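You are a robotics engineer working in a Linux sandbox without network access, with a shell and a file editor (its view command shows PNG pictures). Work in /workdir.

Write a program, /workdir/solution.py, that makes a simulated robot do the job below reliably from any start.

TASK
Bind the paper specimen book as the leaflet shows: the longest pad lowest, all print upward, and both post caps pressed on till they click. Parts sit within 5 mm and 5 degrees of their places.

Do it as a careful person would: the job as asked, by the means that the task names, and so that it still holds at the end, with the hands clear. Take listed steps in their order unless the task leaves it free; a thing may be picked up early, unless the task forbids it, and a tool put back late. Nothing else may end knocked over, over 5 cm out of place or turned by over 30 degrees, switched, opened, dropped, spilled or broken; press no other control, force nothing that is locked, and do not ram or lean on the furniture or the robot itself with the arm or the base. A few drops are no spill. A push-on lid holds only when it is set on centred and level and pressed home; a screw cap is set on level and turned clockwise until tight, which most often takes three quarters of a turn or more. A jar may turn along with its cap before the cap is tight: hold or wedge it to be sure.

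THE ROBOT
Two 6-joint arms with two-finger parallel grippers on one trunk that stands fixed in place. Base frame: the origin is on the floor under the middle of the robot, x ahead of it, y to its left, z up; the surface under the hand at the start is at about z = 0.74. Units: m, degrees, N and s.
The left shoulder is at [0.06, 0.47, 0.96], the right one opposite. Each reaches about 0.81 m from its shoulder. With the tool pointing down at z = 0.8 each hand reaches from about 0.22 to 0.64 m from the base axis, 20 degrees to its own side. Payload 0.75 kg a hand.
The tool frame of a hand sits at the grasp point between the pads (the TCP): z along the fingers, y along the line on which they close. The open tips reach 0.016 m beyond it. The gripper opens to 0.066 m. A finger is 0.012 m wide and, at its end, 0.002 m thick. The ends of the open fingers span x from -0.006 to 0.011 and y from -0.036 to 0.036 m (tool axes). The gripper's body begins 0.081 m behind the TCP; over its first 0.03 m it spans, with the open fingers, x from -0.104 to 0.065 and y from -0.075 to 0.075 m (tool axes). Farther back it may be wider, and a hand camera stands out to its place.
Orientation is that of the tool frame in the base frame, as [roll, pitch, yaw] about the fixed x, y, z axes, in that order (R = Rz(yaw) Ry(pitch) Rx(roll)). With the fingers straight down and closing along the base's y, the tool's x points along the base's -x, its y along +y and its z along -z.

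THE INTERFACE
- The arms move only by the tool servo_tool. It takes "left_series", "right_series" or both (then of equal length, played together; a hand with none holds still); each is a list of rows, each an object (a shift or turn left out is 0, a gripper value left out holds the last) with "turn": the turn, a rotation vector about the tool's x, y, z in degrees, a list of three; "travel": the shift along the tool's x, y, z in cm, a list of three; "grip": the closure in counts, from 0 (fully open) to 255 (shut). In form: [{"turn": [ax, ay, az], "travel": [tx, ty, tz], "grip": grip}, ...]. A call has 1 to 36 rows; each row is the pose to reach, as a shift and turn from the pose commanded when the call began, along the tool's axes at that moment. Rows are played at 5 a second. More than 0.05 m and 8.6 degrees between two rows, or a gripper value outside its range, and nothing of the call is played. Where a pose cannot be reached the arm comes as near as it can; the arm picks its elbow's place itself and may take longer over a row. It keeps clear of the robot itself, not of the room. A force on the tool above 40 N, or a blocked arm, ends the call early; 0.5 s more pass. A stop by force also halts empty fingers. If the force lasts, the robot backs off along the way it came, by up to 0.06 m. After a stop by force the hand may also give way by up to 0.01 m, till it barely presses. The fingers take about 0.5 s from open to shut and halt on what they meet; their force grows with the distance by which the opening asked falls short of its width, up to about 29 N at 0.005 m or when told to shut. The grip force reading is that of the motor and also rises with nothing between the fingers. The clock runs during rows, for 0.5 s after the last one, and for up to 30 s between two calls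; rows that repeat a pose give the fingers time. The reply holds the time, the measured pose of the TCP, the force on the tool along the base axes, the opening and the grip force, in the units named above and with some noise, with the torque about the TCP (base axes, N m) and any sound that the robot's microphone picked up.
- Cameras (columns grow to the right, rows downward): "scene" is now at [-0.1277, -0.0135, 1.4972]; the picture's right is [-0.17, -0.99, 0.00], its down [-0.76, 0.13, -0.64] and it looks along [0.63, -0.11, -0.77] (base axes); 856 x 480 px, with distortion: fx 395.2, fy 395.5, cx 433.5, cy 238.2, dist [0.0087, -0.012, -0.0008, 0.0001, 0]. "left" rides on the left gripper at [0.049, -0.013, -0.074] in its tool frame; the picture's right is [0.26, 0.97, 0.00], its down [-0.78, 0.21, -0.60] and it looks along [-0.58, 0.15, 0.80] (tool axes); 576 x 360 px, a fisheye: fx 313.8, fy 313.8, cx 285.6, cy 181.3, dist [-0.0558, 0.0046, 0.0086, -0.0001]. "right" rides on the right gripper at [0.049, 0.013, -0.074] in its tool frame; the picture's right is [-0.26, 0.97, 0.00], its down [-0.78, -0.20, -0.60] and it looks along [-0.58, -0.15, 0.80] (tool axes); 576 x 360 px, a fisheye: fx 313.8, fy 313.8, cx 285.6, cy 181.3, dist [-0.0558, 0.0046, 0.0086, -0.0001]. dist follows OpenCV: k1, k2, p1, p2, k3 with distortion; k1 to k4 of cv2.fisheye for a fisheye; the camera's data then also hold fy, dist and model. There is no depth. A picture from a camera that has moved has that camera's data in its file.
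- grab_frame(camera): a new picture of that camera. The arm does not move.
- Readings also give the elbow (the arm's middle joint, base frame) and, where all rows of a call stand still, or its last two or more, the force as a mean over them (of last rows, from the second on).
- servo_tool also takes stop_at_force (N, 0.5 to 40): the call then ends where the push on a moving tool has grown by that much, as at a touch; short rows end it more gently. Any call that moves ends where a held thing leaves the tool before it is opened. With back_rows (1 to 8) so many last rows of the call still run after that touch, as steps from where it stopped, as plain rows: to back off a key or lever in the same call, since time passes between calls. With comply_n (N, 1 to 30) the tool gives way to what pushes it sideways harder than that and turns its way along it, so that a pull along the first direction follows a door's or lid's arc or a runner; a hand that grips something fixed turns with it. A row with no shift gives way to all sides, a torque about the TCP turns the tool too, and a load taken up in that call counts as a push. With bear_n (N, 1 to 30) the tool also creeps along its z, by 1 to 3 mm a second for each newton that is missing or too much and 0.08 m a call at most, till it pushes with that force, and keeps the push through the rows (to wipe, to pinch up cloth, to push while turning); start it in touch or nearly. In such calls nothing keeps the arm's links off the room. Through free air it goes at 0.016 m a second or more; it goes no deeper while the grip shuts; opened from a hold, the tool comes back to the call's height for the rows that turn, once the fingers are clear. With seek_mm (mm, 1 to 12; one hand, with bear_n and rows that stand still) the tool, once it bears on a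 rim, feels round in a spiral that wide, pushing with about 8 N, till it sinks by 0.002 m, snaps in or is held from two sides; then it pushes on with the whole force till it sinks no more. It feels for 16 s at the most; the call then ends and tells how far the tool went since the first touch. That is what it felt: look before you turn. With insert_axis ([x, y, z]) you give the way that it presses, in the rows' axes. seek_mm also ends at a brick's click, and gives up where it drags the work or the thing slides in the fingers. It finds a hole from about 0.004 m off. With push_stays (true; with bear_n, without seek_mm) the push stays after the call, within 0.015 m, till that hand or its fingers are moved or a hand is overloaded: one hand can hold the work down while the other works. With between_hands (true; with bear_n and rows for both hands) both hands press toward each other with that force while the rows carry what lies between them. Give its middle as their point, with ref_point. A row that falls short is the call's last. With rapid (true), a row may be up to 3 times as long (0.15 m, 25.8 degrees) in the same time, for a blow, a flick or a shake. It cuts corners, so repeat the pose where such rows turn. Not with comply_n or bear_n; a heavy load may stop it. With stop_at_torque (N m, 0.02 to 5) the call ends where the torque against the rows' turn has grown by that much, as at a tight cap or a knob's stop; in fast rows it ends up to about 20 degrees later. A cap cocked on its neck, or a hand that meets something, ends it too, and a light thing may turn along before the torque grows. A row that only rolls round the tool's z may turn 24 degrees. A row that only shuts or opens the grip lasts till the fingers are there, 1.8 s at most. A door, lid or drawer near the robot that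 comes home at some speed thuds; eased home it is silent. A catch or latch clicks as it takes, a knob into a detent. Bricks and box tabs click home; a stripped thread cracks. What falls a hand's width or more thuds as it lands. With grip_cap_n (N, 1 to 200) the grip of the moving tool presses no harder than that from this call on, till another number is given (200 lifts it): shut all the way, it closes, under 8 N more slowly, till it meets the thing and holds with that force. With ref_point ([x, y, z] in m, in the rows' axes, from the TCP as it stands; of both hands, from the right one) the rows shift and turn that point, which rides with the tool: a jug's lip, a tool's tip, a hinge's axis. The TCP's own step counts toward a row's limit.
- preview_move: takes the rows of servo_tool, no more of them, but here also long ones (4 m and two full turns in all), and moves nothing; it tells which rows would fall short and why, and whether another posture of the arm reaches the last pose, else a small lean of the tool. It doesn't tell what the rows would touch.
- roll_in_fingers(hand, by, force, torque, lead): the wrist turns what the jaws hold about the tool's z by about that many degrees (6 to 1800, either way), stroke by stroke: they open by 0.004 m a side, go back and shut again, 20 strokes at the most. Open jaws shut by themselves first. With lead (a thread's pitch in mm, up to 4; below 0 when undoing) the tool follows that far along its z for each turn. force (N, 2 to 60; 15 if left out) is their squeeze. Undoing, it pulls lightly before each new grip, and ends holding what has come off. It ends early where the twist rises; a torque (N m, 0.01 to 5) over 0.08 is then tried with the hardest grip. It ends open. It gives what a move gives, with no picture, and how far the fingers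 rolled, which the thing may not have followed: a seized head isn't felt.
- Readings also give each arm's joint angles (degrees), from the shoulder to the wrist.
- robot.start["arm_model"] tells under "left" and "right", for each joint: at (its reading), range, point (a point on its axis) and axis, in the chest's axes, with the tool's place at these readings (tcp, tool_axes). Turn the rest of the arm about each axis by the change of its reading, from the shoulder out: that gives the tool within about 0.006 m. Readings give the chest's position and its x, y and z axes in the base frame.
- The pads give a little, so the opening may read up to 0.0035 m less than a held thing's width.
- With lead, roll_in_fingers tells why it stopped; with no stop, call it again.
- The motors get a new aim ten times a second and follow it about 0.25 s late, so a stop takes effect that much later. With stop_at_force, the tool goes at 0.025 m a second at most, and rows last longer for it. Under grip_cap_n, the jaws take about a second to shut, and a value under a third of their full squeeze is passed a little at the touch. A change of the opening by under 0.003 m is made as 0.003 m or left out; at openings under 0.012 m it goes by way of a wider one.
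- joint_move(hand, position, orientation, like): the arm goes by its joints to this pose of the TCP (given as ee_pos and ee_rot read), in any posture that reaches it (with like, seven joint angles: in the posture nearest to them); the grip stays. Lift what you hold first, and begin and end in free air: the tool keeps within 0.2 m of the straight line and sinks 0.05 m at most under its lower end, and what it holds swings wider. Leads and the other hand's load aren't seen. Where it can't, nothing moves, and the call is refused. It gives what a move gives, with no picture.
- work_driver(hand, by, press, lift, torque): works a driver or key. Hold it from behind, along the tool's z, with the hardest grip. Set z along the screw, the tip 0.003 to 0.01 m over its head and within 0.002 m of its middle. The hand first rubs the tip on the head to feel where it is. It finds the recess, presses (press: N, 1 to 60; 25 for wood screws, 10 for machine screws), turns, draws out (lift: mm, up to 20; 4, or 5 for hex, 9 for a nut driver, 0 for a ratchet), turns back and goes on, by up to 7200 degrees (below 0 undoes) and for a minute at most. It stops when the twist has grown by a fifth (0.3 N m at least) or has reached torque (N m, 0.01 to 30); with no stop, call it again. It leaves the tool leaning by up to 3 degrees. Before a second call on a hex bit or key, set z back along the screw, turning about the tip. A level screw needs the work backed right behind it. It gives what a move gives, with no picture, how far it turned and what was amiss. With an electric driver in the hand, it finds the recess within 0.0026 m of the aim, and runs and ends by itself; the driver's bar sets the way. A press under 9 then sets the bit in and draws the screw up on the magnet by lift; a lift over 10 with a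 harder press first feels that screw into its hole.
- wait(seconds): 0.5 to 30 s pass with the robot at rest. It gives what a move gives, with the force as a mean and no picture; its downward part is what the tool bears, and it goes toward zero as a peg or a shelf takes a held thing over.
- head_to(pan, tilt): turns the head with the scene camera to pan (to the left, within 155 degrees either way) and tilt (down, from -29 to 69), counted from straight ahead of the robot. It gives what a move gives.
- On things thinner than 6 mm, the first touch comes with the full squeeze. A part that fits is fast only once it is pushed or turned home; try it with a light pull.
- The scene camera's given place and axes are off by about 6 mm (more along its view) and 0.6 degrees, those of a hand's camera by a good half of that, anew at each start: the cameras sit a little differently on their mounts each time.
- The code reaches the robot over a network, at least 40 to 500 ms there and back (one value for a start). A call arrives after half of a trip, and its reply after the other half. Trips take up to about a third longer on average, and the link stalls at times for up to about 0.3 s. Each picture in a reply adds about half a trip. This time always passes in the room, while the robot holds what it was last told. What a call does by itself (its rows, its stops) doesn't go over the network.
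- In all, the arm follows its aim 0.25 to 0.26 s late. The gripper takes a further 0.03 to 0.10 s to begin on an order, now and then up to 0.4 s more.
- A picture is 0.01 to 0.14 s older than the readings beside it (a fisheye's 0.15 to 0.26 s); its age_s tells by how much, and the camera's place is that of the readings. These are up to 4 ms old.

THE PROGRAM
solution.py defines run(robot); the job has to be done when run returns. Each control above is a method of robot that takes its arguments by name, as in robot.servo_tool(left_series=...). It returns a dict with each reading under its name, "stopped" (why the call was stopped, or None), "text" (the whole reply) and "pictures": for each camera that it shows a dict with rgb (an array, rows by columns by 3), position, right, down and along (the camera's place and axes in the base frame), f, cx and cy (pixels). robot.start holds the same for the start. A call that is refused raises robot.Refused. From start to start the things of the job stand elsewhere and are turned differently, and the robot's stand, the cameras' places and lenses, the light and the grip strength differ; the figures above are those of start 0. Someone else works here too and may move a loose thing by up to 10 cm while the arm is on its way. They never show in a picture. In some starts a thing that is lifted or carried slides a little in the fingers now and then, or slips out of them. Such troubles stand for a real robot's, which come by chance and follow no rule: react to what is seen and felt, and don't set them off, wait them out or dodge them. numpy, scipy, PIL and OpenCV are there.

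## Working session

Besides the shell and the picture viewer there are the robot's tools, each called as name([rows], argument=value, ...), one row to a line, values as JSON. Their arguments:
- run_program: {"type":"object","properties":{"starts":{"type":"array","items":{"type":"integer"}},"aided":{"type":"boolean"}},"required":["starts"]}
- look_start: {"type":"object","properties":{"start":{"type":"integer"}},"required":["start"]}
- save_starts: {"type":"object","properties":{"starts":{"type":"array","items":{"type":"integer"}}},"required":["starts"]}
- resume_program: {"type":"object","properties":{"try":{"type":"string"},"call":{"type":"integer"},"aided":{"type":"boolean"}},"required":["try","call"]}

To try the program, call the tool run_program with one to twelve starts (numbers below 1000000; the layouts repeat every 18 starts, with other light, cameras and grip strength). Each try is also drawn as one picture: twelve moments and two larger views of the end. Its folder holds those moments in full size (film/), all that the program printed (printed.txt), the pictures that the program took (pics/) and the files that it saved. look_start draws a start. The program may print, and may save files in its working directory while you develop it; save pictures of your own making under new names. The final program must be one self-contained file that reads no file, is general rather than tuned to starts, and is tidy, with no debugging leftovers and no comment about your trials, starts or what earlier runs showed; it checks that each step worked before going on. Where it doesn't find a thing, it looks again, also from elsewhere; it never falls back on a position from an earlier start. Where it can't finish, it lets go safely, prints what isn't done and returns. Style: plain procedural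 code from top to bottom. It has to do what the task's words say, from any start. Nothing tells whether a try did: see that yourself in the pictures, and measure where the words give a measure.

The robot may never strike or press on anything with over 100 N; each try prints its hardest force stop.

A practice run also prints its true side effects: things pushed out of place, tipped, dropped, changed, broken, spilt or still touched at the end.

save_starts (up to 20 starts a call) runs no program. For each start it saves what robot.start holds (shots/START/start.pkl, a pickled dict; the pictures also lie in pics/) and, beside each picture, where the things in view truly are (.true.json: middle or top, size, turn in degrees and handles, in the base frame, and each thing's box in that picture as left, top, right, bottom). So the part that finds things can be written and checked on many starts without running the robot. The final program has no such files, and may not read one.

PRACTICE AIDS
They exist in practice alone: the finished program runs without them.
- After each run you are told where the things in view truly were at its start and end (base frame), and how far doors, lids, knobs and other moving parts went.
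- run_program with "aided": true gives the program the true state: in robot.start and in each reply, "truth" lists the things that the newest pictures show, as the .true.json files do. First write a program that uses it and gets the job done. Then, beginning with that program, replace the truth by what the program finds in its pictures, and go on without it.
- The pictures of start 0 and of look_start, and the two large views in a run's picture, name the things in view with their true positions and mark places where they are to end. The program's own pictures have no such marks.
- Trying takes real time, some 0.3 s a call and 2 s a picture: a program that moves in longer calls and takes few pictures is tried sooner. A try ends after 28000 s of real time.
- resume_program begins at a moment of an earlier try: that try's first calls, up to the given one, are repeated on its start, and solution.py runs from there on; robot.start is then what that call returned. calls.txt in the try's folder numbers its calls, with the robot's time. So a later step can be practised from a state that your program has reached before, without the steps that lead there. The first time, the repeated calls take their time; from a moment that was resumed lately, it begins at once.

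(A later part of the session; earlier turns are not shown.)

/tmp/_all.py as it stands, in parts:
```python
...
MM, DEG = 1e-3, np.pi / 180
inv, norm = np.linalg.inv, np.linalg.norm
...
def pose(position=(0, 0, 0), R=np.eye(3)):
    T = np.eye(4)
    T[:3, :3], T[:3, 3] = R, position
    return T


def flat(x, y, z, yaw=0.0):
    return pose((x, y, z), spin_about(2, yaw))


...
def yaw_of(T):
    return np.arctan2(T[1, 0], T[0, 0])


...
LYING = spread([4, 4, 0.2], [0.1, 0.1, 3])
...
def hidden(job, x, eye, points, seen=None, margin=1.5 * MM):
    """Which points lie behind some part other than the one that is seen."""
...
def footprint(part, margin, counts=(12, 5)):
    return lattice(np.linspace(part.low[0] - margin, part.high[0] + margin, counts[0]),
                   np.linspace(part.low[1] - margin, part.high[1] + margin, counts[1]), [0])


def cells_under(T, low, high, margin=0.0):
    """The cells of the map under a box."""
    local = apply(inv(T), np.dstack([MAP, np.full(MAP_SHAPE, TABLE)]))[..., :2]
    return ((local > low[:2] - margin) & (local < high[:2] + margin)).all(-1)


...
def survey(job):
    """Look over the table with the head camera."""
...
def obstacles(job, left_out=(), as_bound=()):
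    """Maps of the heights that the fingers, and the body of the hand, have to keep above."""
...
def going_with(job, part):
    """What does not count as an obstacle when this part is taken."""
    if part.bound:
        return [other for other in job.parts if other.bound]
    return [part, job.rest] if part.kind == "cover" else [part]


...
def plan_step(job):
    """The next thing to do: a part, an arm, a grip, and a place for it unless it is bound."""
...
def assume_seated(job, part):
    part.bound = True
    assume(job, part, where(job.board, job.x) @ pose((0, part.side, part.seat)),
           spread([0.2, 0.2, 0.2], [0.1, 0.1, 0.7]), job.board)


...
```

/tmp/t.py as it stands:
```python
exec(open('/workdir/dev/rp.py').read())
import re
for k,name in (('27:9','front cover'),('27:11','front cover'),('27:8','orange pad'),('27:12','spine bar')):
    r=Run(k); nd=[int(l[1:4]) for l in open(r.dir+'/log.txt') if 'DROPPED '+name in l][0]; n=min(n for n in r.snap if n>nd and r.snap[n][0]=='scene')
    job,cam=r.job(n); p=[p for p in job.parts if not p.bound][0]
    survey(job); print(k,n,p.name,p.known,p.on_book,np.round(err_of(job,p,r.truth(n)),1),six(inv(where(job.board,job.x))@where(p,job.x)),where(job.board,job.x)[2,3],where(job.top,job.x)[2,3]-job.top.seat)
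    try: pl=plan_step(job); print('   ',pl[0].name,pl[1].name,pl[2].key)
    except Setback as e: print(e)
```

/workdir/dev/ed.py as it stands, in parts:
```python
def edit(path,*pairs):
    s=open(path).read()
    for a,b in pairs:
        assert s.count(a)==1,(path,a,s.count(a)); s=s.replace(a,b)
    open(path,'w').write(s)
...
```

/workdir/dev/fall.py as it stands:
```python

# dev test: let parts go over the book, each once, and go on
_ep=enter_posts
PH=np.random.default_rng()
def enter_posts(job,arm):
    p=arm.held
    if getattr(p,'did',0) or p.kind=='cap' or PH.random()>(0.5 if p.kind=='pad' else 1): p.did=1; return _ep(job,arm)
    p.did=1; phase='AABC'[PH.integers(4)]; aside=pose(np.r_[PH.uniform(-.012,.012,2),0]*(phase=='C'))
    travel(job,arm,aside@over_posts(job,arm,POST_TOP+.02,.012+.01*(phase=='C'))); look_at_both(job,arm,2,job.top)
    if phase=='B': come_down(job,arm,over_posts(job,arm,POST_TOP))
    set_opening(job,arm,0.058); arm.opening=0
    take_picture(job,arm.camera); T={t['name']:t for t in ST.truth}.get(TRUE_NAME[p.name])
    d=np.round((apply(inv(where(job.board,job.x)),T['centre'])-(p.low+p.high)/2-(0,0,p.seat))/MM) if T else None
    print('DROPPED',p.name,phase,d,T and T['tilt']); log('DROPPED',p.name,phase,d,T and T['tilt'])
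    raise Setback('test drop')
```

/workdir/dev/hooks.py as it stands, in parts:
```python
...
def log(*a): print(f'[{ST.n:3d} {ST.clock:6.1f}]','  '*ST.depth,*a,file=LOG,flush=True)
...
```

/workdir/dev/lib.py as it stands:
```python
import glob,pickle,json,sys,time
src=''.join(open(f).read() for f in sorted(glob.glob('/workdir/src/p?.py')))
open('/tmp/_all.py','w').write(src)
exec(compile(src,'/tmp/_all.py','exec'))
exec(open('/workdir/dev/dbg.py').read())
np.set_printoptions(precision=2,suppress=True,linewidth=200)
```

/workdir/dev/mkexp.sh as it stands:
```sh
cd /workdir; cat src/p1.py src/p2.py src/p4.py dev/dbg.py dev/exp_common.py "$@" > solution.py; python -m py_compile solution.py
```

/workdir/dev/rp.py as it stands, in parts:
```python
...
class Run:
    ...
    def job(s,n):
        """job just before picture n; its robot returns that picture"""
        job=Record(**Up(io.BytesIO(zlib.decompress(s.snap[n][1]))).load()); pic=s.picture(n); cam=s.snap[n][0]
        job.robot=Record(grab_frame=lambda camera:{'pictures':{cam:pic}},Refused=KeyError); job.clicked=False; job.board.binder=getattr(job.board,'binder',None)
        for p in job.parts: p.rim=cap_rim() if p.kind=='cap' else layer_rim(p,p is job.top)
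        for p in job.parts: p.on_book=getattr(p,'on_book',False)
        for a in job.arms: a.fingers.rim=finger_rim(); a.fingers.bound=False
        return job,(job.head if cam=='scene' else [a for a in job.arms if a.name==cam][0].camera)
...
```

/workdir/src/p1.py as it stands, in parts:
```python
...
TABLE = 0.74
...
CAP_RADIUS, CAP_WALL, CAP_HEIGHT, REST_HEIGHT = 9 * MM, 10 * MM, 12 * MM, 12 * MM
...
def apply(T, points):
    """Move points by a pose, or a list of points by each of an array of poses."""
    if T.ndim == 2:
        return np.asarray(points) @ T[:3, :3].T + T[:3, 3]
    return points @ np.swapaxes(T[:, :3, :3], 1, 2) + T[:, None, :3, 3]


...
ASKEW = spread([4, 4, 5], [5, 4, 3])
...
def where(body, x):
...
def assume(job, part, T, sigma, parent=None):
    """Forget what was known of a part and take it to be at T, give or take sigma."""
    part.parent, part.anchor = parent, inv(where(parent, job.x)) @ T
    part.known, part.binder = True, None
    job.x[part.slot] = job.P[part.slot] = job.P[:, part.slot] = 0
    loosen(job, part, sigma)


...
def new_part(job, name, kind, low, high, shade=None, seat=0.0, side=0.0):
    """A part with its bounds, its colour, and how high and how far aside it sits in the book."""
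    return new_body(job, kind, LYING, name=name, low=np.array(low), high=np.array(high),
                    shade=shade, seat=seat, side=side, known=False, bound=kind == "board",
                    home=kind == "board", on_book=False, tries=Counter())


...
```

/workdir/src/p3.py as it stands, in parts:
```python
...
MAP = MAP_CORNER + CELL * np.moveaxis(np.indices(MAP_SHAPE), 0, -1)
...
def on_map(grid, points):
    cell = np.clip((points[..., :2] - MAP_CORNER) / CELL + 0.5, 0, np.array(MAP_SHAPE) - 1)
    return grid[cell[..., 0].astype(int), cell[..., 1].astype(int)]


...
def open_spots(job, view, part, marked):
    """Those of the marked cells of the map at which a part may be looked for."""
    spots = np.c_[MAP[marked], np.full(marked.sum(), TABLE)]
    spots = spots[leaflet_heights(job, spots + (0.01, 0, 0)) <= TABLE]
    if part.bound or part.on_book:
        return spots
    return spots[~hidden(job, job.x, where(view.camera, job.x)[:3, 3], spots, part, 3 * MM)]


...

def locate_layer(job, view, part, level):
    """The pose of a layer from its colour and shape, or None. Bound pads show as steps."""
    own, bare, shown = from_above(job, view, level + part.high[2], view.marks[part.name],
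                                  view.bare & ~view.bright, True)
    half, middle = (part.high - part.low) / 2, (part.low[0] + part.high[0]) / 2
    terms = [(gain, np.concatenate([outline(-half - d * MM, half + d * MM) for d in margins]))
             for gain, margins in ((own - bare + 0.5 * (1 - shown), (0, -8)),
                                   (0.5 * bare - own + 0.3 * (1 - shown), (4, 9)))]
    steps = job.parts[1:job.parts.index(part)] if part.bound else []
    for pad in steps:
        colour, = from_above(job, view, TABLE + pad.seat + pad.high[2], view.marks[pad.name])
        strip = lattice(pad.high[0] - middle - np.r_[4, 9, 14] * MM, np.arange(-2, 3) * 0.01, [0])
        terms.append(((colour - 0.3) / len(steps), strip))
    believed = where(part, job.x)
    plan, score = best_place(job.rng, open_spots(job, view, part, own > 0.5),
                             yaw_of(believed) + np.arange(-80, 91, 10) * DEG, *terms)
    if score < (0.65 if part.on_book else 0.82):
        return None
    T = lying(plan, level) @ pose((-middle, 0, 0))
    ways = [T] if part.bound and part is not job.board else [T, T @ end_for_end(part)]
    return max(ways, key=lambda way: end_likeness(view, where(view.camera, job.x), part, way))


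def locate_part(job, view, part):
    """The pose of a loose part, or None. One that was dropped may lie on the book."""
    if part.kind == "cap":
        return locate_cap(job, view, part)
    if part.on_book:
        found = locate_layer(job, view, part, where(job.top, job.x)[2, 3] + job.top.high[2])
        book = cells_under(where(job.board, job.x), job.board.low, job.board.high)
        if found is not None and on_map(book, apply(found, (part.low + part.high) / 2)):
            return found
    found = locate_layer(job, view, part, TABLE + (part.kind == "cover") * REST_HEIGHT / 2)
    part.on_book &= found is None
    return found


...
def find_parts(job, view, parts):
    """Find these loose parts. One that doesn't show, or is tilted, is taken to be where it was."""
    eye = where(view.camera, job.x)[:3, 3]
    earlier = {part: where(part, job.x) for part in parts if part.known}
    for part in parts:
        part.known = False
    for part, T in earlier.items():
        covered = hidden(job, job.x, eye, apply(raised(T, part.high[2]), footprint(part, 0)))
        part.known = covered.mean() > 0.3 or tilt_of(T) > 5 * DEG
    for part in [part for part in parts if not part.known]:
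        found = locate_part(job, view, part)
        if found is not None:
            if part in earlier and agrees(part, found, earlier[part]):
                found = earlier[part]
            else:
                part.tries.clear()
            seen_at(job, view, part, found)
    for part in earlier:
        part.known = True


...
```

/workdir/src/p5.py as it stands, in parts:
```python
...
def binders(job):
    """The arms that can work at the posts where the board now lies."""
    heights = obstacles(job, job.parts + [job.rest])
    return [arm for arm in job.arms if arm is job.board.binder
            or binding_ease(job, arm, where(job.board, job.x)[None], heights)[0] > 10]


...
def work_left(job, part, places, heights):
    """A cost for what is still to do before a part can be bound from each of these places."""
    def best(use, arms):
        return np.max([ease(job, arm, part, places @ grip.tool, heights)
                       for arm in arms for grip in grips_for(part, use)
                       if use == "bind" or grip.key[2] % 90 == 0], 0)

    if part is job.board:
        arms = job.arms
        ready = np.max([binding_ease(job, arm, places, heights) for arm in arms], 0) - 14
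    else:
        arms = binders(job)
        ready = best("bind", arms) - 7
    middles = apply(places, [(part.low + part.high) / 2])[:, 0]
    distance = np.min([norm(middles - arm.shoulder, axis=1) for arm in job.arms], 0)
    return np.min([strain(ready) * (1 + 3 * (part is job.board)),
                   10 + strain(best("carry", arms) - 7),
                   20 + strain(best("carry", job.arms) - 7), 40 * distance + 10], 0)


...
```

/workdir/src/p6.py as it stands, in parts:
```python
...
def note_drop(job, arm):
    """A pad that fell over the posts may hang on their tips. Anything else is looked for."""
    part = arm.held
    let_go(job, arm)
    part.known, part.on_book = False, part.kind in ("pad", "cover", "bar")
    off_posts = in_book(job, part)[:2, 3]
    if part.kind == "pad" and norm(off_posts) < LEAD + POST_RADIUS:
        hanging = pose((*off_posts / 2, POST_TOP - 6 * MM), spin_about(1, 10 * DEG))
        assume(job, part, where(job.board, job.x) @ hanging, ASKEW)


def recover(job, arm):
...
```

run_program(starts=[15,16,17,2,4], aided=true)

```text
start 15: the program ran to its end; ended at 153 s after 63 calls; force stops 0; side effects: none; picture: runs/029_start15/film.png
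truly, at the start (base frame, m): back board middle [0.439, 0.162, 0.775], turned -87.0 degrees; green paper pad middle [0.32, -0.195, 0.744], turned 113.0 degrees; pink paper pad middle [0.282, 0.132, 0.744], turned -90.0 degrees; blue paper pad middle [0.548, -0.019, 0.744], turned 107.0 degrees; yellow paper pad middle [0.514, 0.408, 0.744], turned -147.0 degrees; orange paper pad middle [0.38, 0.411, 0.744], turned -83.0 degrees; white paper pad middle [0.446, -0.069, 0.744], turned -98.0 degrees; front cover middle [0.36, 0.23, 0.753], turned -90.0 degrees; spine bar middle [0.579, 0.162, 0.744], turned -132.0 degrees; post cap middle [0.299, 0.325, 0.746], turned -46.0 degrees; post cap middle [0.38, -0.055, 0.746], turned -102.0 degrees
truly, at the end (base frame, m): back board middle [0.439, 0.162, 0.775], turned -87.0 degrees; green paper pad middle [0.32, -0.195, 0.744], turned 113.0 degrees; pink paper pad middle [0.282, 0.132, 0.744], turned -90.0 degrees; blue paper pad middle [0.548, -0.019, 0.744], turned 107.0 degrees; yellow paper pad middle [0.514, 0.408, 0.744], turned -147.0 degrees; orange paper pad middle [0.38, 0.411, 0.744], turned -83.0 degrees; white paper pad middle [0.446, -0.069, 0.744], turned -98.0 degrees; front cover middle [0.36, 0.23, 0.753], turned -90.0 degrees; spine bar middle [0.579, 0.162, 0.744], turned -132.0 degrees; post cap middle [0.509, 0.181, 0.746], turned -109.0 degrees; post cap middle [0.38, -0.055, 0.746], turned -102.0 degrees
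FAR ('first cap', ('carry', np.float64(0.0), 90, 47), '(0.621,0.031,0.7400,-118)')
r 0.713
('carry', np.float64(0.0), 90, 47)
r 0.531
end True
Not in place: green pad, pink pad, blue pad, yellow pad, orange pad, white pad, front cover, spine bar, first cap, second cap

start 16: the program crashed; ended at 95 s after 38 calls; force stops 0; side effects: none; picture: runs/029_start16/film.png
truly, at the start (base frame, m): back board middle [0.577, -0.001, 0.775], turned -163.0 degrees; green paper pad middle [0.393, -0.184, 0.744], turned 84.0 degrees; pink paper pad middle [0.488, 0.174, 0.744], turned -94.0 degrees; blue paper pad middle [0.61, -0.349, 0.744], turned -10.0 degrees; yellow paper pad middle [0.637, 0.178, 0.744], turned -95.0 degrees; orange paper pad middle [0.396, 0.334, 0.744], turned 18.0 degrees; white paper pad middle [0.591, -0.224, 0.744], turned -68.0 degrees; front cover middle [0.403, 0.077, 0.753], turned -99.0 degrees; spine bar middle [0.357, -0.026, 0.744], turned -74.0 degrees; post cap middle [0.489, -0.119, 0.746], turned 139.0 degrees; post cap middle [0.446, -0.005, 0.746], turned 86.0 degrees
truly, at the end (base frame, m): back board middle [0.577, -0.001, 0.775], turned -163.0 degrees; green paper pad middle [0.393, -0.184, 0.744], turned 84.0 degrees; pink paper pad middle [0.488, 0.174, 0.744], turned -94.0 degrees; blue paper pad middle [0.61, -0.349, 0.744], turned -10.0 degrees; yellow paper pad middle [0.637, 0.178, 0.744], turned -95.0 degrees; orange paper pad middle [0.396, 0.334, 0.744], turned 18.0 degrees; white paper pad middle [0.591, -0.224, 0.744], turned -68.0 degrees; front cover middle [0.403, 0.077, 0.753], turned -99.0 degrees; spine bar middle [0.685, -0.133, 0.744], turned -155.0 degrees; post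 cap middle [0.489, -0.119, 0.746], turned 139.0 degrees; post cap middle [0.446, -0.005, 0.746], turned 86.0 degrees
FAR ('spine bar', ('carry', np.float64(0.0), 180, 47), '(0.688,-0.133,0.7400,-155)')
r 0.712
Traceback (most recent call last):
  File "solution.py", line 1858, in run
    try: _run(Proxy(robot))
         ~~~~^^^^^^^^^^^^^^
  File "solution.py", line 1732, in run
    next_step(job)
    ~~~~~~~~~^^^^^
  File "solution.py", line 1891, in next_step
    plan=plan_shift(job,p)
  File "solution.py", line 1306, in plan_shift
    left = work_left(job, part, places, heights) + 5 * norm(way, axis=2).max(1) + penalty
           ~~~~~~~~~^^^^^^^^^^^^^^^^^^^^^^^^^^^^
  File "solution.py", line 1252, in work_left
    ready = best("bind", arms) - 7
            ~~~~^^^^^^^^^^^^^^
  File "solution.py", line 1243, in best
    return np.max([ease(job, arm, part, places @ grip.tool, heights)
           ~~~~~~^^^^^^^^^^^^^^^^^^^^^^^^^^^^^^^^^^^^^^^^^^^^^^^^^^^
ValueError: zero-size array to reduction operation maximum which has no identity

start 17: the program crashed; ended at 93 s after 39 calls; force stops 0; side effects: none; picture: runs/029_start17/film.png
truly, at the start (base frame, m): back board middle [0.599, 0.091, 0.775], turned 153.0 degrees; green paper pad middle [0.354, -0.176, 0.744], turned -91.0 degrees; pink paper pad middle [0.496, 0.299, 0.744], turned -100.0 degrees; blue paper pad middle [0.66, -0.308, 0.744], turned -173.0 degrees; yellow paper pad middle [0.616, 0.261, 0.744], turned -59.0 degrees; orange paper pad middle [0.371, 0.344, 0.744], turned -171.0 degrees; white paper pad middle [0.543, -0.158, 0.744], turned -63.0 degrees; front cover middle [0.406, 0.123, 0.753], turned -84.0 degrees; spine bar middle [0.423, -0.002, 0.744],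 turned -69.0 degrees; post cap middle [0.608, -0.05, 0.746], turned -32.0 degrees; post cap middle [0.444, -0.224, 0.746], turned -83.0 degrees
truly, at the end (base frame, m): back board middle [0.599, 0.091, 0.775], turned 153.0 degrees; green paper pad middle [0.354, -0.176, 0.744], turned -91.0 degrees; pink paper pad middle [0.496, 0.299, 0.744], turned -100.0 degrees; blue paper pad middle [0.66, -0.308, 0.744], turned -173.0 degrees; yellow paper pad middle [0.616, 0.261, 0.744], turned -59.0 degrees; orange paper pad middle [0.371, 0.344, 0.744], turned -171.0 degrees; white paper pad middle [0.543, -0.158, 0.744], turned -63.0 degrees; front cover middle [0.406, 0.123, 0.753], turned -84.0 degrees; spine bar middle [0.679, -0.112, 0.744], turned -145.0 degrees; post cap middle [0.608, -0.05, 0.746], turned -32.0 degrees; post cap middle [0.444, -0.224, 0.746], turned -83.0 degrees
FAR ('spine bar', ('carry', np.float64(0.0), 180, 47), '(0.676,-0.112,0.7400,-143)')
r 0.713
Traceback (most recent call last):
  File "solution.py", line 1858, in run
    try: _run(Proxy(robot))
         ~~~~^^^^^^^^^^^^^^
  File "solution.py", line 1732, in run
    next_step(job)
    ~~~~~~~~~^^^^^
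  File "solution.py", line 1891, in next_step
    plan=plan_shift(job,p)
  File "solution.py", line 1306, in plan_shift
    left = work_left(job, part, places, heights) + 5 * norm(way, axis=2).max(1) + penalty
           ~~~~~~~~~^^^^^^^^^^^^^^^^^^^^^^^^^^^^
  File "solution.py", line 1252, in work_left
    ready = best("bind", arms) - 7
            ~~~~^^^^^^^^^^^^^^
  File "solution.py", line 1243, in best
    return np.max([ease(job, arm, part, places @ grip.tool, heights)
           ~~~~~~^^^^^^^^^^^^^^^^^^^^^^^^^^^^^^^^^^^^^^^^^^^^^^^^^^^
ValueError: zero-size array to reduction operation maximum which has no identity

start 2: the program crashed; ended at 112 s after 42 calls; force stops 0; side effects: none; picture: runs/029_start2/film.png
truly, at the start (base frame, m): back board middle [0.611, -0.099, 0.775], turned 121.0 degrees; green paper pad middle [0.434, -0.287, 0.744], turned 82.0 degrees; pink paper pad middle [0.542, 0.178, 0.744], turned -91.0 degrees; blue paper pad middle [0.662, -0.368, 0.744], turned 86.0 degrees; yellow paper pad middle [0.671, 0.187, 0.744], turned -144.0 degrees; orange paper pad middle [0.451, 0.201, 0.744], turned -84.0 degrees; white paper pad middle [0.544, -0.343, 0.744], turned -66.0 degrees; front cover middle [0.443, -0.063, 0.753], turned -94.0 degrees; spine bar middle [0.417, 0.052, 0.744], turned 119.0 degrees; post cap middle [0.483, -0.148, 0.746], turned -121.0 degrees; post cap middle [0.384, -0.148, 0.746], turned -66.0 degrees
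truly, at the end (base frame, m): back board middle [0.611, -0.099, 0.775], turned 121.0 degrees; green paper pad middle [0.434, -0.287, 0.744], turned 82.0 degrees; pink paper pad middle [0.542, 0.178, 0.744], turned -91.0 degrees; blue paper pad middle [0.662, -0.368, 0.744], turned 86.0 degrees; yellow paper pad middle [0.671, 0.187, 0.744], turned -144.0 degrees; orange paper pad middle [0.451, 0.201, 0.744], turned -84.0 degrees; white paper pad middle [0.544, -0.343, 0.744], turned -66.0 degrees; front cover middle [0.443, -0.063, 0.753], turned -94.0 degrees; spine bar middle [0.417, 0.052, 0.744], turned 119.0 degrees; post cap middle [0.483, -0.148, 0.746], turned -121.0 degrees; post cap middle [0.647, -0.045, 0.746], turned -156.0 degrees
FAR ('first cap', ('carry', np.float64(0.0), 120, 47), '(0.646,-0.038,0.7400,-82)')
r 0.728
Traceback (most recent call last):
  File "solution.py", line 1858, in run
    try: _run(Proxy(robot))
         ~~~~^^^^^^^^^^^^^^
  File "solution.py", line 1732, in run
    next_step(job)
    ~~~~~~~~~^^^^^
  File "solution.py", line 1891, in next_step
    plan=plan_shift(job,p)
  File "solution.py", line 1306, in plan_shift
    left = work_left(job, part, places, heights) + 5 * norm(way, axis=2).max(1) + penalty
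           ~~~~~~~~~^^^^^^^^^^^^^^^^^^^^^^^^^^^^
  File "solution.py", line 1252, in work_left
    ready = best("bind", arms) - 7
            ~~~~^^^^^^^^^^^^^^
  File "solution.py", line 1243, in best
    return np.max([ease(job, arm, part, places @ grip.tool, heights)
           ~~~~~~^^^^^^^^^^^^^^^^^^^^^^^^^^^^^^^^^^^^^^^^^^^^^^^^^^^
ValueError: zero-size array to reduction operation maximum which has no identity

start 4: the program ran to its end; ended at 164 s after 62 calls; force stops 0; side effects: none; picture: runs/029_start4/film.png
truly, at the start (base frame, m): back board middle [0.47, -0.252, 0.775], turned 19.0 degrees; green paper pad middle [0.314, -0.567, 0.744], turned 13.0 degrees; pink paper pad middle [0.411, 0.032, 0.744], turned -98.0 degrees; blue paper pad middle [0.581, -0.489, 0.744], turned -176.0 degrees; yellow paper pad middle [0.539, 0.127, 0.744], turned -102.0 degrees; orange paper pad middle [0.288, 0.029, 0.744], turned 46.0 degrees; white paper pad middle [0.292, -0.43, 0.744], turned -45.0 degrees; front cover middle [0.306, -0.178, 0.753], turned -86.0 degrees; spine bar middle [0.42, -0.378, 0.744], turned 30.0 degrees; post cap middle [0.286, -0.261, 0.746], turned 77.0 degrees; post cap middle [0.465, -0.091, 0.746], turned -10.0 degrees
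truly, at the end (base frame, m): back board middle [0.47, -0.252, 0.775], turned 19.0 degrees; green paper pad middle [0.314, -0.567, 0.744], turned 13.0 degrees; pink paper pad middle [0.411, 0.032, 0.744], turned -98.0 degrees; blue paper pad middle [0.581, -0.489, 0.744], turned -176.0 degrees; yellow paper pad middle [0.539, 0.127, 0.744], turned -102.0 degrees; orange paper pad middle [0.288, 0.029, 0.744], turned 46.0 degrees; white paper pad middle [0.292, -0.43, 0.744], turned -45.0 degrees; front cover middle [0.306, -0.178, 0.753], turned -86.0 degrees; spine bar middle [0.44, -0.138, 0.744], turned -104.0 degrees; post cap middle [0.286, -0.261, 0.746], turned 77.0 degrees; post cap middle [0.465, -0.091, 0.746], turned -10.0 degrees; orange tier card middle [0.376, 0.805, 0.793], turned -90.0 degrees; yellow tier card middle [0.328, 0.805, 0.781], turned -90.0 degrees; red tier card middle [0.424, 0.805, 0.804], turned -90.0 degrees; header card middle [0.472, 0.805, 0.818], turned -90.0 degrees; grooved card holder middle [0.4, 0.805, 0.753], turned -90.0 degrees
FAR ('spine bar', ('carry', np.float64(0.0), 90, 47), '(0.607,-0.013,0.7400,-45)')
r 0.713
('carry', np.float64(0.0), 90, 47)
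r 0.504
end True
Not in place: green pad, pink pad, blue pad, yellow pad, orange pad, white pad, front cover, spine bar, first cap, second cap
```

```bash
cd /workdir && python - <<'E'
exec(open('/workdir/dev/ed.py').read())
edit('src/p5.py',('''        arms = binders(job)
        ready''','''        arms = binders(job) or job.arms
        ready'''))
edit('src/p1.py',('''home=kind == "board", on_book=False, tries''','''home=kind == "board", dropped=False, on_book=False, tries'''))
edit('src/p3.py',('''    if part.bound or part.on_book:''','''    if part.bound or part.dropped:'''),
('''(0.65 if part.on_book else 0.82)''','''(0.65 if part.dropped else 0.82)'''),
('''    if part.on_book:
        found''','''    if part.dropped:
        found'''),
('''        if found is not None and on_map(book, apply(found, (part.low + part.high) / 2)):
            return found
    found = locate_layer(job, view, part, TABLE + (part.kind == "cover") * REST_HEIGHT / 2)
    part.on_book &= found is None
    return found
''','''        part.on_book = found is not None and on_map(book, apply(found, (part.low + part.high) / 2))
        if part.on_book:
            return found
    return locate_layer(job, view, part, TABLE + (part.kind == "cover") * REST_HEIGHT / 2)
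'''))
edit('src/p6.py',('''    part.known, part.on_book = False, part.kind in ("pad", "cover", "bar")
''','''    part.known, part.dropped = False, part is not job.board
'''),('''        assume(job, part, where(job.board, job.x) @ hanging, ASKEW)
''','''        assume(job, part, where(job.board, job.x) @ hanging, ASKEW)
        part.on_book = True
'''))
edit('dev/rp.py',("p.on_book=getattr(p,'on_book',False)","p.on_book=getattr(p,'on_book',False); p.dropped=getattr(p,'dropped',p.on_book)"))
E
python /tmp/t.py; ls dev; cat dev/sim*.py 2>/dev/null | head -50
```

```text
27:9 286 front cover True True [-6.9  3.2  0.1] [21.1 -5.6 51.3  0.1  0.1  1.5] 0.7402208588548325 0.740191154060425
    front cover left ('bind', 0.004, 0, 0)
27:11 315 front cover True False [ 40.5  17.5 -45.5] [-0.6 38.2  5.9  0.1  0.2  0.7] 0.7401217175130523 0.740166962411951
    second cap left ('carry', np.float64(0.0), 30, 0)
27:8 244 orange pad True False [ 44.8 -27.  -53. ] [-18.8 -59.4   0.1   0.   -0.1  10.6] 0.7398771931812499 0.7399119960119731
    spine bar right ('carry', np.float64(0.0), 90, -18)
27:12 441 spine bar True True [11.4 -4.5 -7.2] [10.8  0.4 54.5  0.1 -0.1  3.8] 0.7403518739987217 0.7403451624875221
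    first cap right ('carry', np.float64(0.0), 60, -18)
an1.py
an2.py
an3.py
an4.py
an5.py
an6.py
an7.py
an8.py
askew.py
bar.py
base.py
bd.py
c1.py
c2.py
c3.py
c4.py
c5.py
c6.py
c7.py
c8.py
cam.py
caps.py
capv.py
col.py
crop.py
dbg.py
drops.py
dv.py
dw.py
e1.py
e2.py
e3.py
e4.py
e5.py
e6.py
ed.py
exp_common.py
fall.py
far.py
fb.py
flatreg.py
hand.py
hooks.py
kin.py
lay.py
lg.sh
lib.py
mk.sh
mkexp.sh
mont.py
mot.py
ov0.py
pl.py
push.py
reg.py
reg2.py
reg3.py
regs.py
rp.py
sb.sh
stiff.py
t1.py
t2.py
t3.py
t4.py
t5.py
t6.py
t7.py
t8.py
t9.py
tail.py
vis.py
x1.py
z.py
```

```bash
cd /workdir && cat > /tmp/t3.py <<'E'
exec(open('/workdir/dev/rp.py').read())
_bp=best_place; L=[]
def best_place(*a):
    r=_bp(*a); L.append((r[0] is not None and np.round(r[0],3),round(float(r[1]),2),len(a[1]))); return r
r=Run('27:11')
job,cam=r.job(315); L.clear(); survey(job); print(L[1:4])
E
python /tmp/t3.py
cat > dev/fuzz.py <<'E'
exec(open('/workdir/dev/rp.py').read())
import multiprocessing as mp, traceback
# fuzz.py count : planner only, with one part moved by "someone" at a random step
RUNS=[f'23:{s}' for s in range(100,112)]+[f'25:{s}' for s in range(112,118)]
def one(seed):
    rng=np.random.default_rng(seed); key=RUNS[seed%18]; r=Run(key)
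    n=[int(l[1:4]) for l in open(r.dir+'/log.txt') if 'PLAN' in l][0]; job,cam=r.job(n); survey(job); job.rng=np.random.default_rng(seed)
    seen=job.table.copy()
    for p in job.parts: seen|=cells_under(where(p,job.x),p.low,p.high,.015)
    when=rng.integers(0,14); moved=None; steps=[]; 
    for step in range(60):
        if all(p.bound for p in job.parts): break
        job.table=seen.copy()
        for p in job.parts+[job.rest]:
            if p.known: job.table&=~cells_under(where(p,job.x),p.low,p.high,.004)
        try: part,arm,grip,place=plan_step(job)
        except Setback as e: return seed,key,moved,'STUCK '+str(e),len(steps),steps[-3:]
        except Exception: return seed,key,moved,'CRASH '+traceback.format_exc()[-400:],len(steps),steps[-3:]
        if step>=when and moved is None and not (part.bound and job.top is not job.board):
            H=obstacles(job,going_with(job,part)); T=where(part,job.x)
            for _ in range(200):
                a=rng.uniform(0,6.3); d=rng.uniform(.06,.1); U=pose((d*np.cos(a),d*np.sin(a),0))@T
                pts=apply(U,footprint(part,.005,(18,7)))
                if (on_map(H.fingers,pts)==0).all() and pts[:,0].min()>.21:
                    if part.kind=='cover': U[2,3]=TABLE
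                    assume(job,part,U,LYING); m=apply(U,(part.low+part.high)/2); moved=(part.name,np.round(m[:2],3).tolist(),round(min(norm((m-a.shoulder)[:2]) for a in job.arms),3),round(yaw_of(U)/DEG)); break
            if moved: continue
        steps.append((part.name,arm.name,grip.use,grip.key[3]))
        if part.kind=='cover' and where(part,job.x)[2,3]>TABLE+.006 and grip.use!='drag': assume(job,job.rest,where(part,job.x),LYING)
        if grip.use=='bind':
            job.board.binder=arm; assume_seated(job,part)
            if part.kind!='cap': job.top=part
        else: assume(job,part,place@flat(*rng.normal(0,.002,2),0,rng.normal(0,.02)),LYING)
    else: return seed,key,moved,'LOOP',len(steps),steps[-4:]
    return seed,key,moved,'ok',len(steps),[s for s in steps if s[3]==47]
if __name__=='__main__':
    seeds=[int(a) for a in sys.argv[2:]] or range(int(sys.argv[1]))
    with mp.Pool(2) as P:
        R=[]
        for r in P.imap_unordered(one,seeds):
            R.append(r)
            if r[3]!='ok' or r[4]>24 or r[5]: print(r,flush=True)
    print(Counter(r[3][:5] for r in R),np.percentile([r[4] for r in R],[50,90,100]))
E
export OMP_NUM_THREADS=1 OPENBLAS_NUM_THREADS=1; time timeout 560 python dev/fuzz.py 36
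```

```text
[(array([ 0.88,  0.35, -2.89]), 0.34, 2816), (array([ 0.23, -0.76, -1.55]), 0.65, 2080), (array([ 0.52,  0.22, -1.66]), 0.91, 1341)]
(27, '23:109', ('spine bar', [0.608, -0.004], np.float64(0.719), 158), 'ok', 18, [('spine bar', 'right', 'drag', 47)])
real	9m20.010s
user	0m0.433s
sys	0m0.050s
```

```bash
cd /workdir && python - <<'E'
exec(open('/workdir/dev/ed.py').read())
edit('src/p3.py',('''    if part.bound or part.dropped:
        return spots
    return spots[~hidden(job, job.x, where(view.camera, job.x)[:3, 3], spots, part, 3 * MM)]
''','''    eye = where(view.camera, job.x)[:3, 3]
    return spots if part.bound else spots[~hidden(job, job.x, eye, spots, part, 3 * MM)]
'''),
('''def locate_layer(job, view, part, level):
    """The pose of a layer from its colour and shape, or None. Bound pads show as steps."""
''','''def locate_layer(job, view, part, level, book=None):
    """The pose of a layer from its colour and shape, or None. Bound pads show as steps.

    Given the book's cells, it is looked for only there, where it has less bare table round it.
    """
'''),
('''    believed = where(part, job.x)
    plan, score = best_place(job.rng, open_spots(job, view, part, own > 0.5),
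                             yaw_of(believed) + np.arange(-80, 91, 10) * DEG, *terms)
    if score < (0.65 if part.dropped else 0.82):
''','''    seeds = open_spots(job, view, part, own > 0.5) if book is None else MAP[book & (own > 0.5)]
    yaws = yaw_of(where(part, job.x)) + np.arange(-80, 91, 10) * DEG
    plan, score = best_place(job.rng, seeds, yaws, *terms)
    if score < (0.82 if book is None else 0.65):
'''),
('''job.top.high[2])
        book = cells_under(where(job.board, job.x), job.board.low, job.board.high)
''','''job.top.high[2], book)
'''),
('''    if part.dropped:
''','''    if part.dropped:
        book = cells_under(where(job.board, job.x), job.board.low, job.board.high)
'''))
E
python /tmp/t.py; awk 'length>100{print FILENAME": "FNR}' src/p?.py; export OMP_NUM_THREADS=1 OPENBLAS_NUM_THREADS=1; nohup python dev/fuzz.py 0 $(seq 36 160) > /tmp/fuzz1.txt 2>&1 &
```

```text
27:9 286 front cover True True [-7.9  3.   0.1] [22.  -5.6 51.3  0.1  0.1  0.5] 0.7402208588548325 0.740191154060425
    front cover left ('bind', 0.004, 0, 0)
27:11 315 front cover True True [2.3 6.9 0.1] [13.8  1.1 51.4  0.1  0.2  0.6] 0.7401217175130523 0.740166962411951
    front cover left ('bind', 0.004, 0, 0)
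27:8 244 orange pad True True [ 13.9 -14.4 -17.8] [ -4.9 -30.   35.3   0.   -0.1  11.7] 0.7398771931812499 0.7399119960119731
    orange pad right ('carry', np.float64(0.05), 0, 0)
27:12 441 spine bar True True [11.3 -4.9 -7.2] [11.1  0.2 54.5  0.1 -0.1  4.2] 0.7403518739987217 0.7403451624875221
    first cap right ('carry', np.float64(0.0), 60, -18)
```

```bash
cd /workdir && python - <<'E'
exec(open('/workdir/dev/ed.py').read())
edit('src/p3.py',('''    if part.dropped:
''','''    if part.dropped and (part.kind, job.top.kind) != ("cover", "board"):
'''))
edit('dev/fall.py',("(0.5 if p.kind=='pad' else 1)","(0.35 if p.kind=='pad' else 1)"))
E
dev/mk.sh dev/fall.py; grep -n -A16 "^def locate_part" src/p3.py
```

```text
ok
167:def locate_part(job, view, part):
168-    """The pose of a loose part, or None. One that was dropped may lie on the book."""
169-    if part.kind == "cap":
170-        return locate_cap(job, view, part)
171-    if part.dropped and (part.kind, job.top.kind) != ("cover", "board"):
172-        book = cells_under(where(job.board, job.x), job.board.low, job.board.high)
173-        found = locate_layer(job, view, part, where(job.top, job.x)[2, 3] + job.top.high[2], book)
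174-        part.on_book = found is not None and on_map(book, apply(found, (part.low + part.high) / 2))
175-        if part.on_book:
176-            return found
177-    return locate_layer(job, view, part, TABLE + (part.kind == "cover") * REST_HEIGHT / 2)
178-
179-
180-def seen_at(job, view, part, T):
181-    """Take a part to lie where a view shows it, so that it shares the error of that camera."""
182-    assume(job, part, T, LYING * LOOSER.get(part.kind, 1))
183-    ray = T[:3, 3] - where(view.camera, job.x)[:3, 3]
```

run_program(starts=[18,19,21,23,25,26], aided=true)

```text
start 18: the program ran to its end; ended at 1293 s after 564 calls; force stops 0; side effects: none; picture: runs/030_start18/film.png
truly, at the start (base frame, m): back board middle [0.436, -0.169, 0.775], turned 92.0 degrees; green paper pad middle [0.309, -0.407, 0.744], turned -83.0 degrees; pink paper pad middle [0.423, 0.098, 0.744], turned -119.0 degrees; blue paper pad middle [0.553, -0.182, 0.744], turned -85.0 degrees; yellow paper pad middle [0.541, 0.052, 0.744], turned 86.0 degrees; orange paper pad middle [0.305, 0.114, 0.744], turned -86.0 degrees; white paper pad middle [0.434, -0.365, 0.744], turned -91.0 degrees; front cover middle [0.315, -0.061, 0.753], turned -72.0 degrees; spine bar middle [0.354, -0.234, 0.744], turned -137.0 degrees; post cap middle [0.423, -0.446, 0.746], turned -64.0 degrees; post cap middle [0.567, -0.332, 0.746], turned -6.0 degrees; specimen book leaflet middle [0.744, -0.121, 0.873], turned -87.0 degrees
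truly, at the end (base frame, m): back board middle [0.426, -0.183, 0.775], turned 89.0 degrees; green paper pad middle [0.427, -0.185, 0.748], turned 88.0 degrees; pink paper pad middle [0.426, -0.194, 0.756], turned 88.0 degrees; blue paper pad middle [0.426, -0.204, 0.764], turned 89.0 degrees; yellow paper pad middle [0.426, -0.213, 0.772], turned 88.0 degrees; orange paper pad middle [0.426, -0.223, 0.78], turned 88.0 degrees; white paper pad middle [0.426, -0.232, 0.788], turned 88.0 degrees; front cover middle [0.425, -0.242, 0.793], turned 88.0 degrees; spine bar middle [0.424, -0.273, 0.799], turned -92.0 degrees; post cap middle [0.441, -0.273, 0.81], turned 20.0 degrees; post cap middle [0.407, -0.272, 0.81], turned -163.0 degrees; yellow tier card middle [0.378, 0.855, 0.781], turned -90.0 degrees; orange tier card middle [0.426, 0.855, 0.793], turned -90.0 degrees; red tier card middle [0.474, 0.855, 0.804], turned -90.0 degrees
DROPPED green pad A [14. -1.  1.] 0
Setback: test drop
Setback: the green pad is not where it was
DROPPED white pad A [14.  1. 13.] 14
Setback: test drop
DROPPED front cover C [19.  2. -0.] 0
Setback: test drop
DROPPED spine bar A [14.  2.  7.] 39
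Setback: test drop
Setback: the spine bar is not where it was
Setback: the spine bar is not where it was
The book is bound.

start 19: the program ran to its end; ended at 1131 s after 476 calls; force stops 0; side effects: none; picture: runs/030_start19/film.png
truly, at the start (base frame, m): back board middle [0.494, 0.115, 0.775], turned -89.0 degrees; green paper pad middle [0.367, -0.142, 0.744], turned -86.0 degrees; pink paper pad middle [0.497, 0.349, 0.744], turned -95.0 degrees; blue paper pad middle [0.663, -0.235, 0.744], turned -59.0 degrees; yellow paper pad middle [0.59, 0.201, 0.744], turned -86.0 degrees; orange paper pad middle [0.382, 0.386, 0.744], turned 44.0 degrees; white paper pad middle [0.504, -0.254, 0.744], turned -140.0 degrees; front cover middle [0.385, 0.094, 0.753], turned -116.0 degrees; spine bar middle [0.584, 0.053, 0.744], turned 158.0 degrees; post cap middle [0.446, -0.016, 0.746], turned 13.0 degrees; post cap middle [0.668, 0.243, 0.746], turned 136.0 degrees
truly, at the end (base frame, m): back board middle [0.484, 0.122, 0.775], turned -86.0 degrees; green paper pad middle [0.483, 0.124, 0.748], turned -87.0 degrees; pink paper pad middle [0.484, 0.134, 0.756], turned -86.0 degrees; blue paper pad middle [0.483, 0.143, 0.764], turned -86.0 degrees; yellow paper pad middle [0.482, 0.153, 0.772], turned -86.0 degrees; orange paper pad middle [0.482, 0.162, 0.78], turned -86.0 degrees; white paper pad middle [0.48, 0.172, 0.788], turned -87.0 degrees; front cover middle [0.536, 0.136, 0.771], turned 3.0 degrees; spine bar middle [0.398, 0.19, 0.744], turned -116.0 degrees; post cap middle [0.468, 0.276, 0.746], turned -113.0 degrees; post cap middle [0.562, 0.307, 0.746], turned 53.0 degrees
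DROPPED green pad C [17. -3.  1.] 0
Setback: test drop
Setback: the green pad is not where it was
DROPPED pink pad A [17.  2.  1.] 0
Setback: test drop
Setback: the pink pad is not where it was
DROPPED blue pad A [18.  3.  0.] 0
Setback: test drop
Setback: the blue pad is not where it was
Setback: the left arm was stopped: stopped in row 6 (left hand): the held thing left the tool; the commanded pose is now the measured one
DROPPED orange pad C [32.  8.  0.] 0
Setback: test drop
DROPPED front cover C [21. -2. -1.] 0
Setback: test drop
Setback: the fingers missed the front cover
Setback: no arm gets at the front cover
Setback: no arm gets at the front cover
Setback: no arm gets at the front cover
Setback: no arm gets at the front cover
Setback: no arm gets at the front cover
Setback: no arm gets at the front cover
Setback: no arm gets at the front cover
Setback: no arm gets at the front cover
Setback: no arm gets at the front cover
Setback: no arm gets at the front cover
Setback: no arm gets at the front cover
Not in place: front cover, spine bar, first cap, second cap

start 21: the program ran to its end; ended at 1083 s after 507 calls; force stops 0; side effects: none; picture: runs/030_start21/film.png
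truly, at the start (base frame, m): back board middle [0.484, 0.207, 0.775], turned -90.0 degrees; green paper pad middle [0.348, -0.09, 0.744], turned -112.0 degrees; pink paper pad middle [0.429, 0.471, 0.744], turned -89.0 degrees; blue paper pad middle [0.469, 0.002, 0.744], turned 100.0 degrees; yellow paper pad middle [0.554, 0.487, 0.744], turned -85.0 degrees; orange paper pad middle [0.325, 0.508, 0.744], turned -55.0 degrees; white paper pad middle [0.334, 0.109, 0.744], turned 93.0 degrees; front cover middle [0.32, 0.28, 0.753], turned -77.0 degrees; spine bar middle [0.529, -0.166, 0.744], turned -157.0 degrees; post cap middle [0.556, 0.232, 0.746], turned 90.0 degrees; post cap middle [0.389, 0.193, 0.746], turned -7.0 degrees
truly, at the end (base frame, m): back board middle [0.477, 0.21, 0.775], turned -86.0 degrees; green paper pad middle [0.477, 0.212, 0.748], turned -87.0 degrees; pink paper pad middle [0.475, 0.221, 0.756], turned -87.0 degrees; blue paper pad middle [0.475, 0.231, 0.764], turned -87.0 degrees; yellow paper pad middle [0.475, 0.241, 0.772], turned -87.0 degrees; orange paper pad middle [0.475, 0.25, 0.78], turned -86.0 degrees; white paper pad middle [0.473, 0.259, 0.788], turned -87.0 degrees; front cover middle [0.473, 0.269, 0.793], turned -87.0 degrees; spine bar middle [0.471, 0.3, 0.799], turned 93.0 degrees; post cap middle [0.488, 0.301, 0.81], turned -6.0 degrees; post cap middle [0.454, 0.299, 0.81], turned -55.0 degrees; cover rest middle [0.32, 0.28, 0.746], turned -77.0 degrees
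DROPPED green pad A [13. -6.  1.] 0
Setback: test drop
Setback: the green pad is not where it was
Setback: the green pad is not where it was
DROPPED blue pad C [ 16. -11.   0.] 0
Setback: test drop
DROPPED white pad B [-2. -3. 11.] 11
Setback: test drop
DROPPED front cover C [16.  5. -0.] 0
Setback: test drop
Setback: the fingers missed the front cover
DROPPED spine bar A [14. -3.  0.] 0
Setback: test drop
The book is bound.

start 23: the program ran to its end; ended at 1059 s after 503 calls; force stops 0; side effects: none; picture: runs/030_start23/film.png
truly, at the start (base frame, m): back board middle [0.535, -0.193, 0.775], turned 102.0 degrees; green paper pad middle [0.338, -0.432, 0.744], turned -116.0 degrees; pink paper pad middle [0.399, 0.039, 0.744], turned -93.0 degrees; blue paper pad middle [0.551, -0.537, 0.744], turned -71.0 degrees; yellow paper pad middle [0.524, 0.064, 0.744], turned 157.0 degrees; orange paper pad middle [0.272, 0.001, 0.744], turned -35.0 degrees; white paper pad middle [0.431, -0.181, 0.744], turned -92.0 degrees; front cover middle [0.256, -0.206, 0.753], turned -97.0 degrees; spine bar middle [0.341, -0.274, 0.744], turned 104.0 degrees; post cap middle [0.318, -0.227, 0.746], turned -111.0 degrees; post cap middle [0.328, -0.164, 0.746], turned -18.0 degrees; specimen book leaflet middle [0.714, -0.157, 0.873], turned -90.0 degrees
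truly, at the end (base frame, m): back board middle [0.524, -0.196, 0.775], turned 99.0 degrees; green paper pad middle [0.525, -0.197, 0.748], turned 98.0 degrees; pink paper pad middle [0.527, -0.207, 0.756], turned 98.0 degrees; blue paper pad middle [0.528, -0.216, 0.764], turned 98.0 degrees; yellow paper pad middle [0.529, -0.225, 0.772], turned 99.0 degrees; orange paper pad middle [0.53, -0.235, 0.78], turned 99.0 degrees; white paper pad middle [0.531, -0.245, 0.788], turned 99.0 degrees; front cover middle [0.533, -0.254, 0.793], turned 99.0 degrees; spine bar middle [0.537, -0.285, 0.799], turned 99.0 degrees; post cap middle [0.521, -0.287, 0.81], turned -71.0 degrees; post cap middle [0.554, -0.282, 0.81], turned 20.0 degrees; yellow tier card middle [0.328, 0.805, 0.781], turned -90.0 degrees; orange tier card middle [0.376, 0.805, 0.793], turned -90.0 degrees; red tier card middle [0.424, 0.805, 0.804], turned -90.0 degrees; header card middle [0.472, 0.805, 0.818], turned -90.0 degrees; grooved card holder middle [0.4, 0.805, 0.753], turned -90.0 degrees
DROPPED pink pad B [3. 1. 1.] 0
Setback: test drop
Setback: the pink pad lies the other way round
Setback: the pink pad lies the other way round
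DROPPED blue pad A [18.  3.  0.] 0
Setback: test drop
DROPPED orange pad C [23.  3.  0.] 0
Setback: test drop
DROPPED front cover B [ 4.  1. -1.] 0
Setback: test drop
DROPPED spine bar A [41.  2. -0.] 180
Setback: test drop
The book is bound.

start 25: the program ran to its end; ended at 1188 s after 493 calls; force stops 0; side effects: none; picture: runs/030_start25/film.png
truly, at the start (base frame, m): back board middle [0.488, 0.106, 0.775], turned -86.0 degrees; green paper pad middle [0.336, -0.174, 0.744], turned -89.0 degrees; pink paper pad middle [0.485, 0.328, 0.744], turned 82.0 degrees; blue paper pad middle [0.43, -0.256, 0.744], turned -90.0 degrees; yellow paper pad middle [0.597, 0.258, 0.744], turned -83.0 degrees; orange paper pad middle [0.335, 0.361, 0.744], turned -50.0 degrees; white paper pad middle [0.46, -0.075, 0.744], turned -23.0 degrees; front cover middle [0.326, 0.143, 0.753], turned -113.0 degrees; spine bar middle [0.331, -0.011, 0.744], turned -110.0 degrees; post cap middle [0.575, 0.125, 0.746], turned 91.0 degrees; post cap middle [0.425, 0.132, 0.746], turned -29.0 degrees; specimen book leaflet middle [0.76, 0.0, 0.873], turned -90.0 degrees
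truly, at the end (base frame, m): back board middle [0.481, 0.113, 0.775], turned -84.0 degrees; green paper pad middle [0.48, 0.115, 0.748], turned -84.0 degrees; pink paper pad middle [0.479, 0.125, 0.756], turned -84.0 degrees; blue paper pad middle [0.479, 0.134, 0.764], turned -84.0 degrees; yellow paper pad middle [0.478, 0.143, 0.772], turned -84.0 degrees; orange paper pad middle [0.477, 0.153, 0.78], turned -84.0 degrees; white paper pad middle [0.475, 0.162, 0.788], turned -84.0 degrees; front cover middle [0.474, 0.172, 0.793], turned -84.0 degrees; spine bar middle [0.471, 0.202, 0.799], turned 96.0 degrees; post cap middle [0.488, 0.205, 0.81], turned 137.0 degrees; post cap middle [0.454, 0.201, 0.81], turned 74.0 degrees
DROPPED green pad A [13. -6.  1.] 0
Setback: test drop
Setback: the green pad is not where it was
DROPPED front cover C [23. -3. -0.] 0
Setback: test drop
DROPPED spine bar B [-2.  1. 15.] 0
Setback: test drop
The book is bound.

start 26: the program ran to its end; ended at 964 s after 459 calls; force stops 0; side effects: none; picture: runs/030_start26/film.png
truly, at the start (base frame, m): back board middle [0.465, -0.196, 0.775], turned 94.0 degrees; green paper pad middle [0.279, -0.462, 0.744], turned 95.0 degrees; pink paper pad middle [0.325, 0.004, 0.744], turned -170.0 degrees; blue paper pad middle [0.537, -0.464, 0.744], turned 71.0 degrees; yellow paper pad middle [0.525, 0.118, 0.744], turned 165.0 degrees; orange paper pad middle [0.339, 0.162, 0.744], turned 77.0 degrees; white paper pad middle [0.415, -0.456, 0.744], turned -94.0 degrees; front cover middle [0.337, -0.243, 0.753], turned -93.0 degrees; spine bar middle [0.25, -0.211, 0.744], turned -77.0 degrees; post cap middle [0.293, -0.147, 0.746], turned 103.0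 degrees; post cap middle [0.449, -0.333, 0.746], turned -159.0 degrees; specimen book leaflet middle [0.722, -0.249, 0.873], turned -93.0 degrees
truly, at the end (base frame, m): back board middle [0.453, -0.205, 0.775], turned 90.0 degrees; green paper pad middle [0.452, -0.207, 0.748], turned 90.0 degrees; pink paper pad middle [0.453, -0.216, 0.756], turned 90.0 degrees; blue paper pad middle [0.452, -0.226, 0.764], turned 91.0 degrees; yellow paper pad middle [0.452, -0.235, 0.772], turned 90.0 degrees; orange paper pad middle [0.452, -0.245, 0.78], turned 90.0 degrees; white paper pad middle [0.452, -0.254, 0.788], turned 90.0 degrees; front cover middle [0.452, -0.264, 0.793], turned 91.0 degrees; spine bar middle [0.452, -0.295, 0.799], turned -90.0 degrees; post cap middle [0.469, -0.295, 0.81], turned 137.0 degrees; post cap middle [0.435, -0.295, 0.81], turned 25.0 degrees; orange tier card middle [0.376, 0.805, 0.793], turned -90.0 degrees; yellow tier card middle [0.328, 0.805, 0.781], turned -90.0 degrees; red tier card middle [0.424, 0.805, 0.804], turned -90.0 degrees; header card middle [0.472, 0.805, 0.818], turned -90.0 degrees; grooved card holder middle [0.4, 0.805, 0.753], turned -90.0 degrees
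DROPPED green pad A [20. -6.  1.] 0
Setback: test drop
DROPPED pink pad C [ 22. -15.   1.] 0
Setback: test drop
DROPPED blue pad A [15. -7.  1.] 0
Setback: test drop
Setback: the blue pad lies the other way round
Setback: the blue pad is not where it was
DROPPED front cover B [-0. -6. -0.] 0
Setback: test drop
DROPPED spine bar C [32.  0.  0.] 0
Setback: test drop
The book is bound.
```

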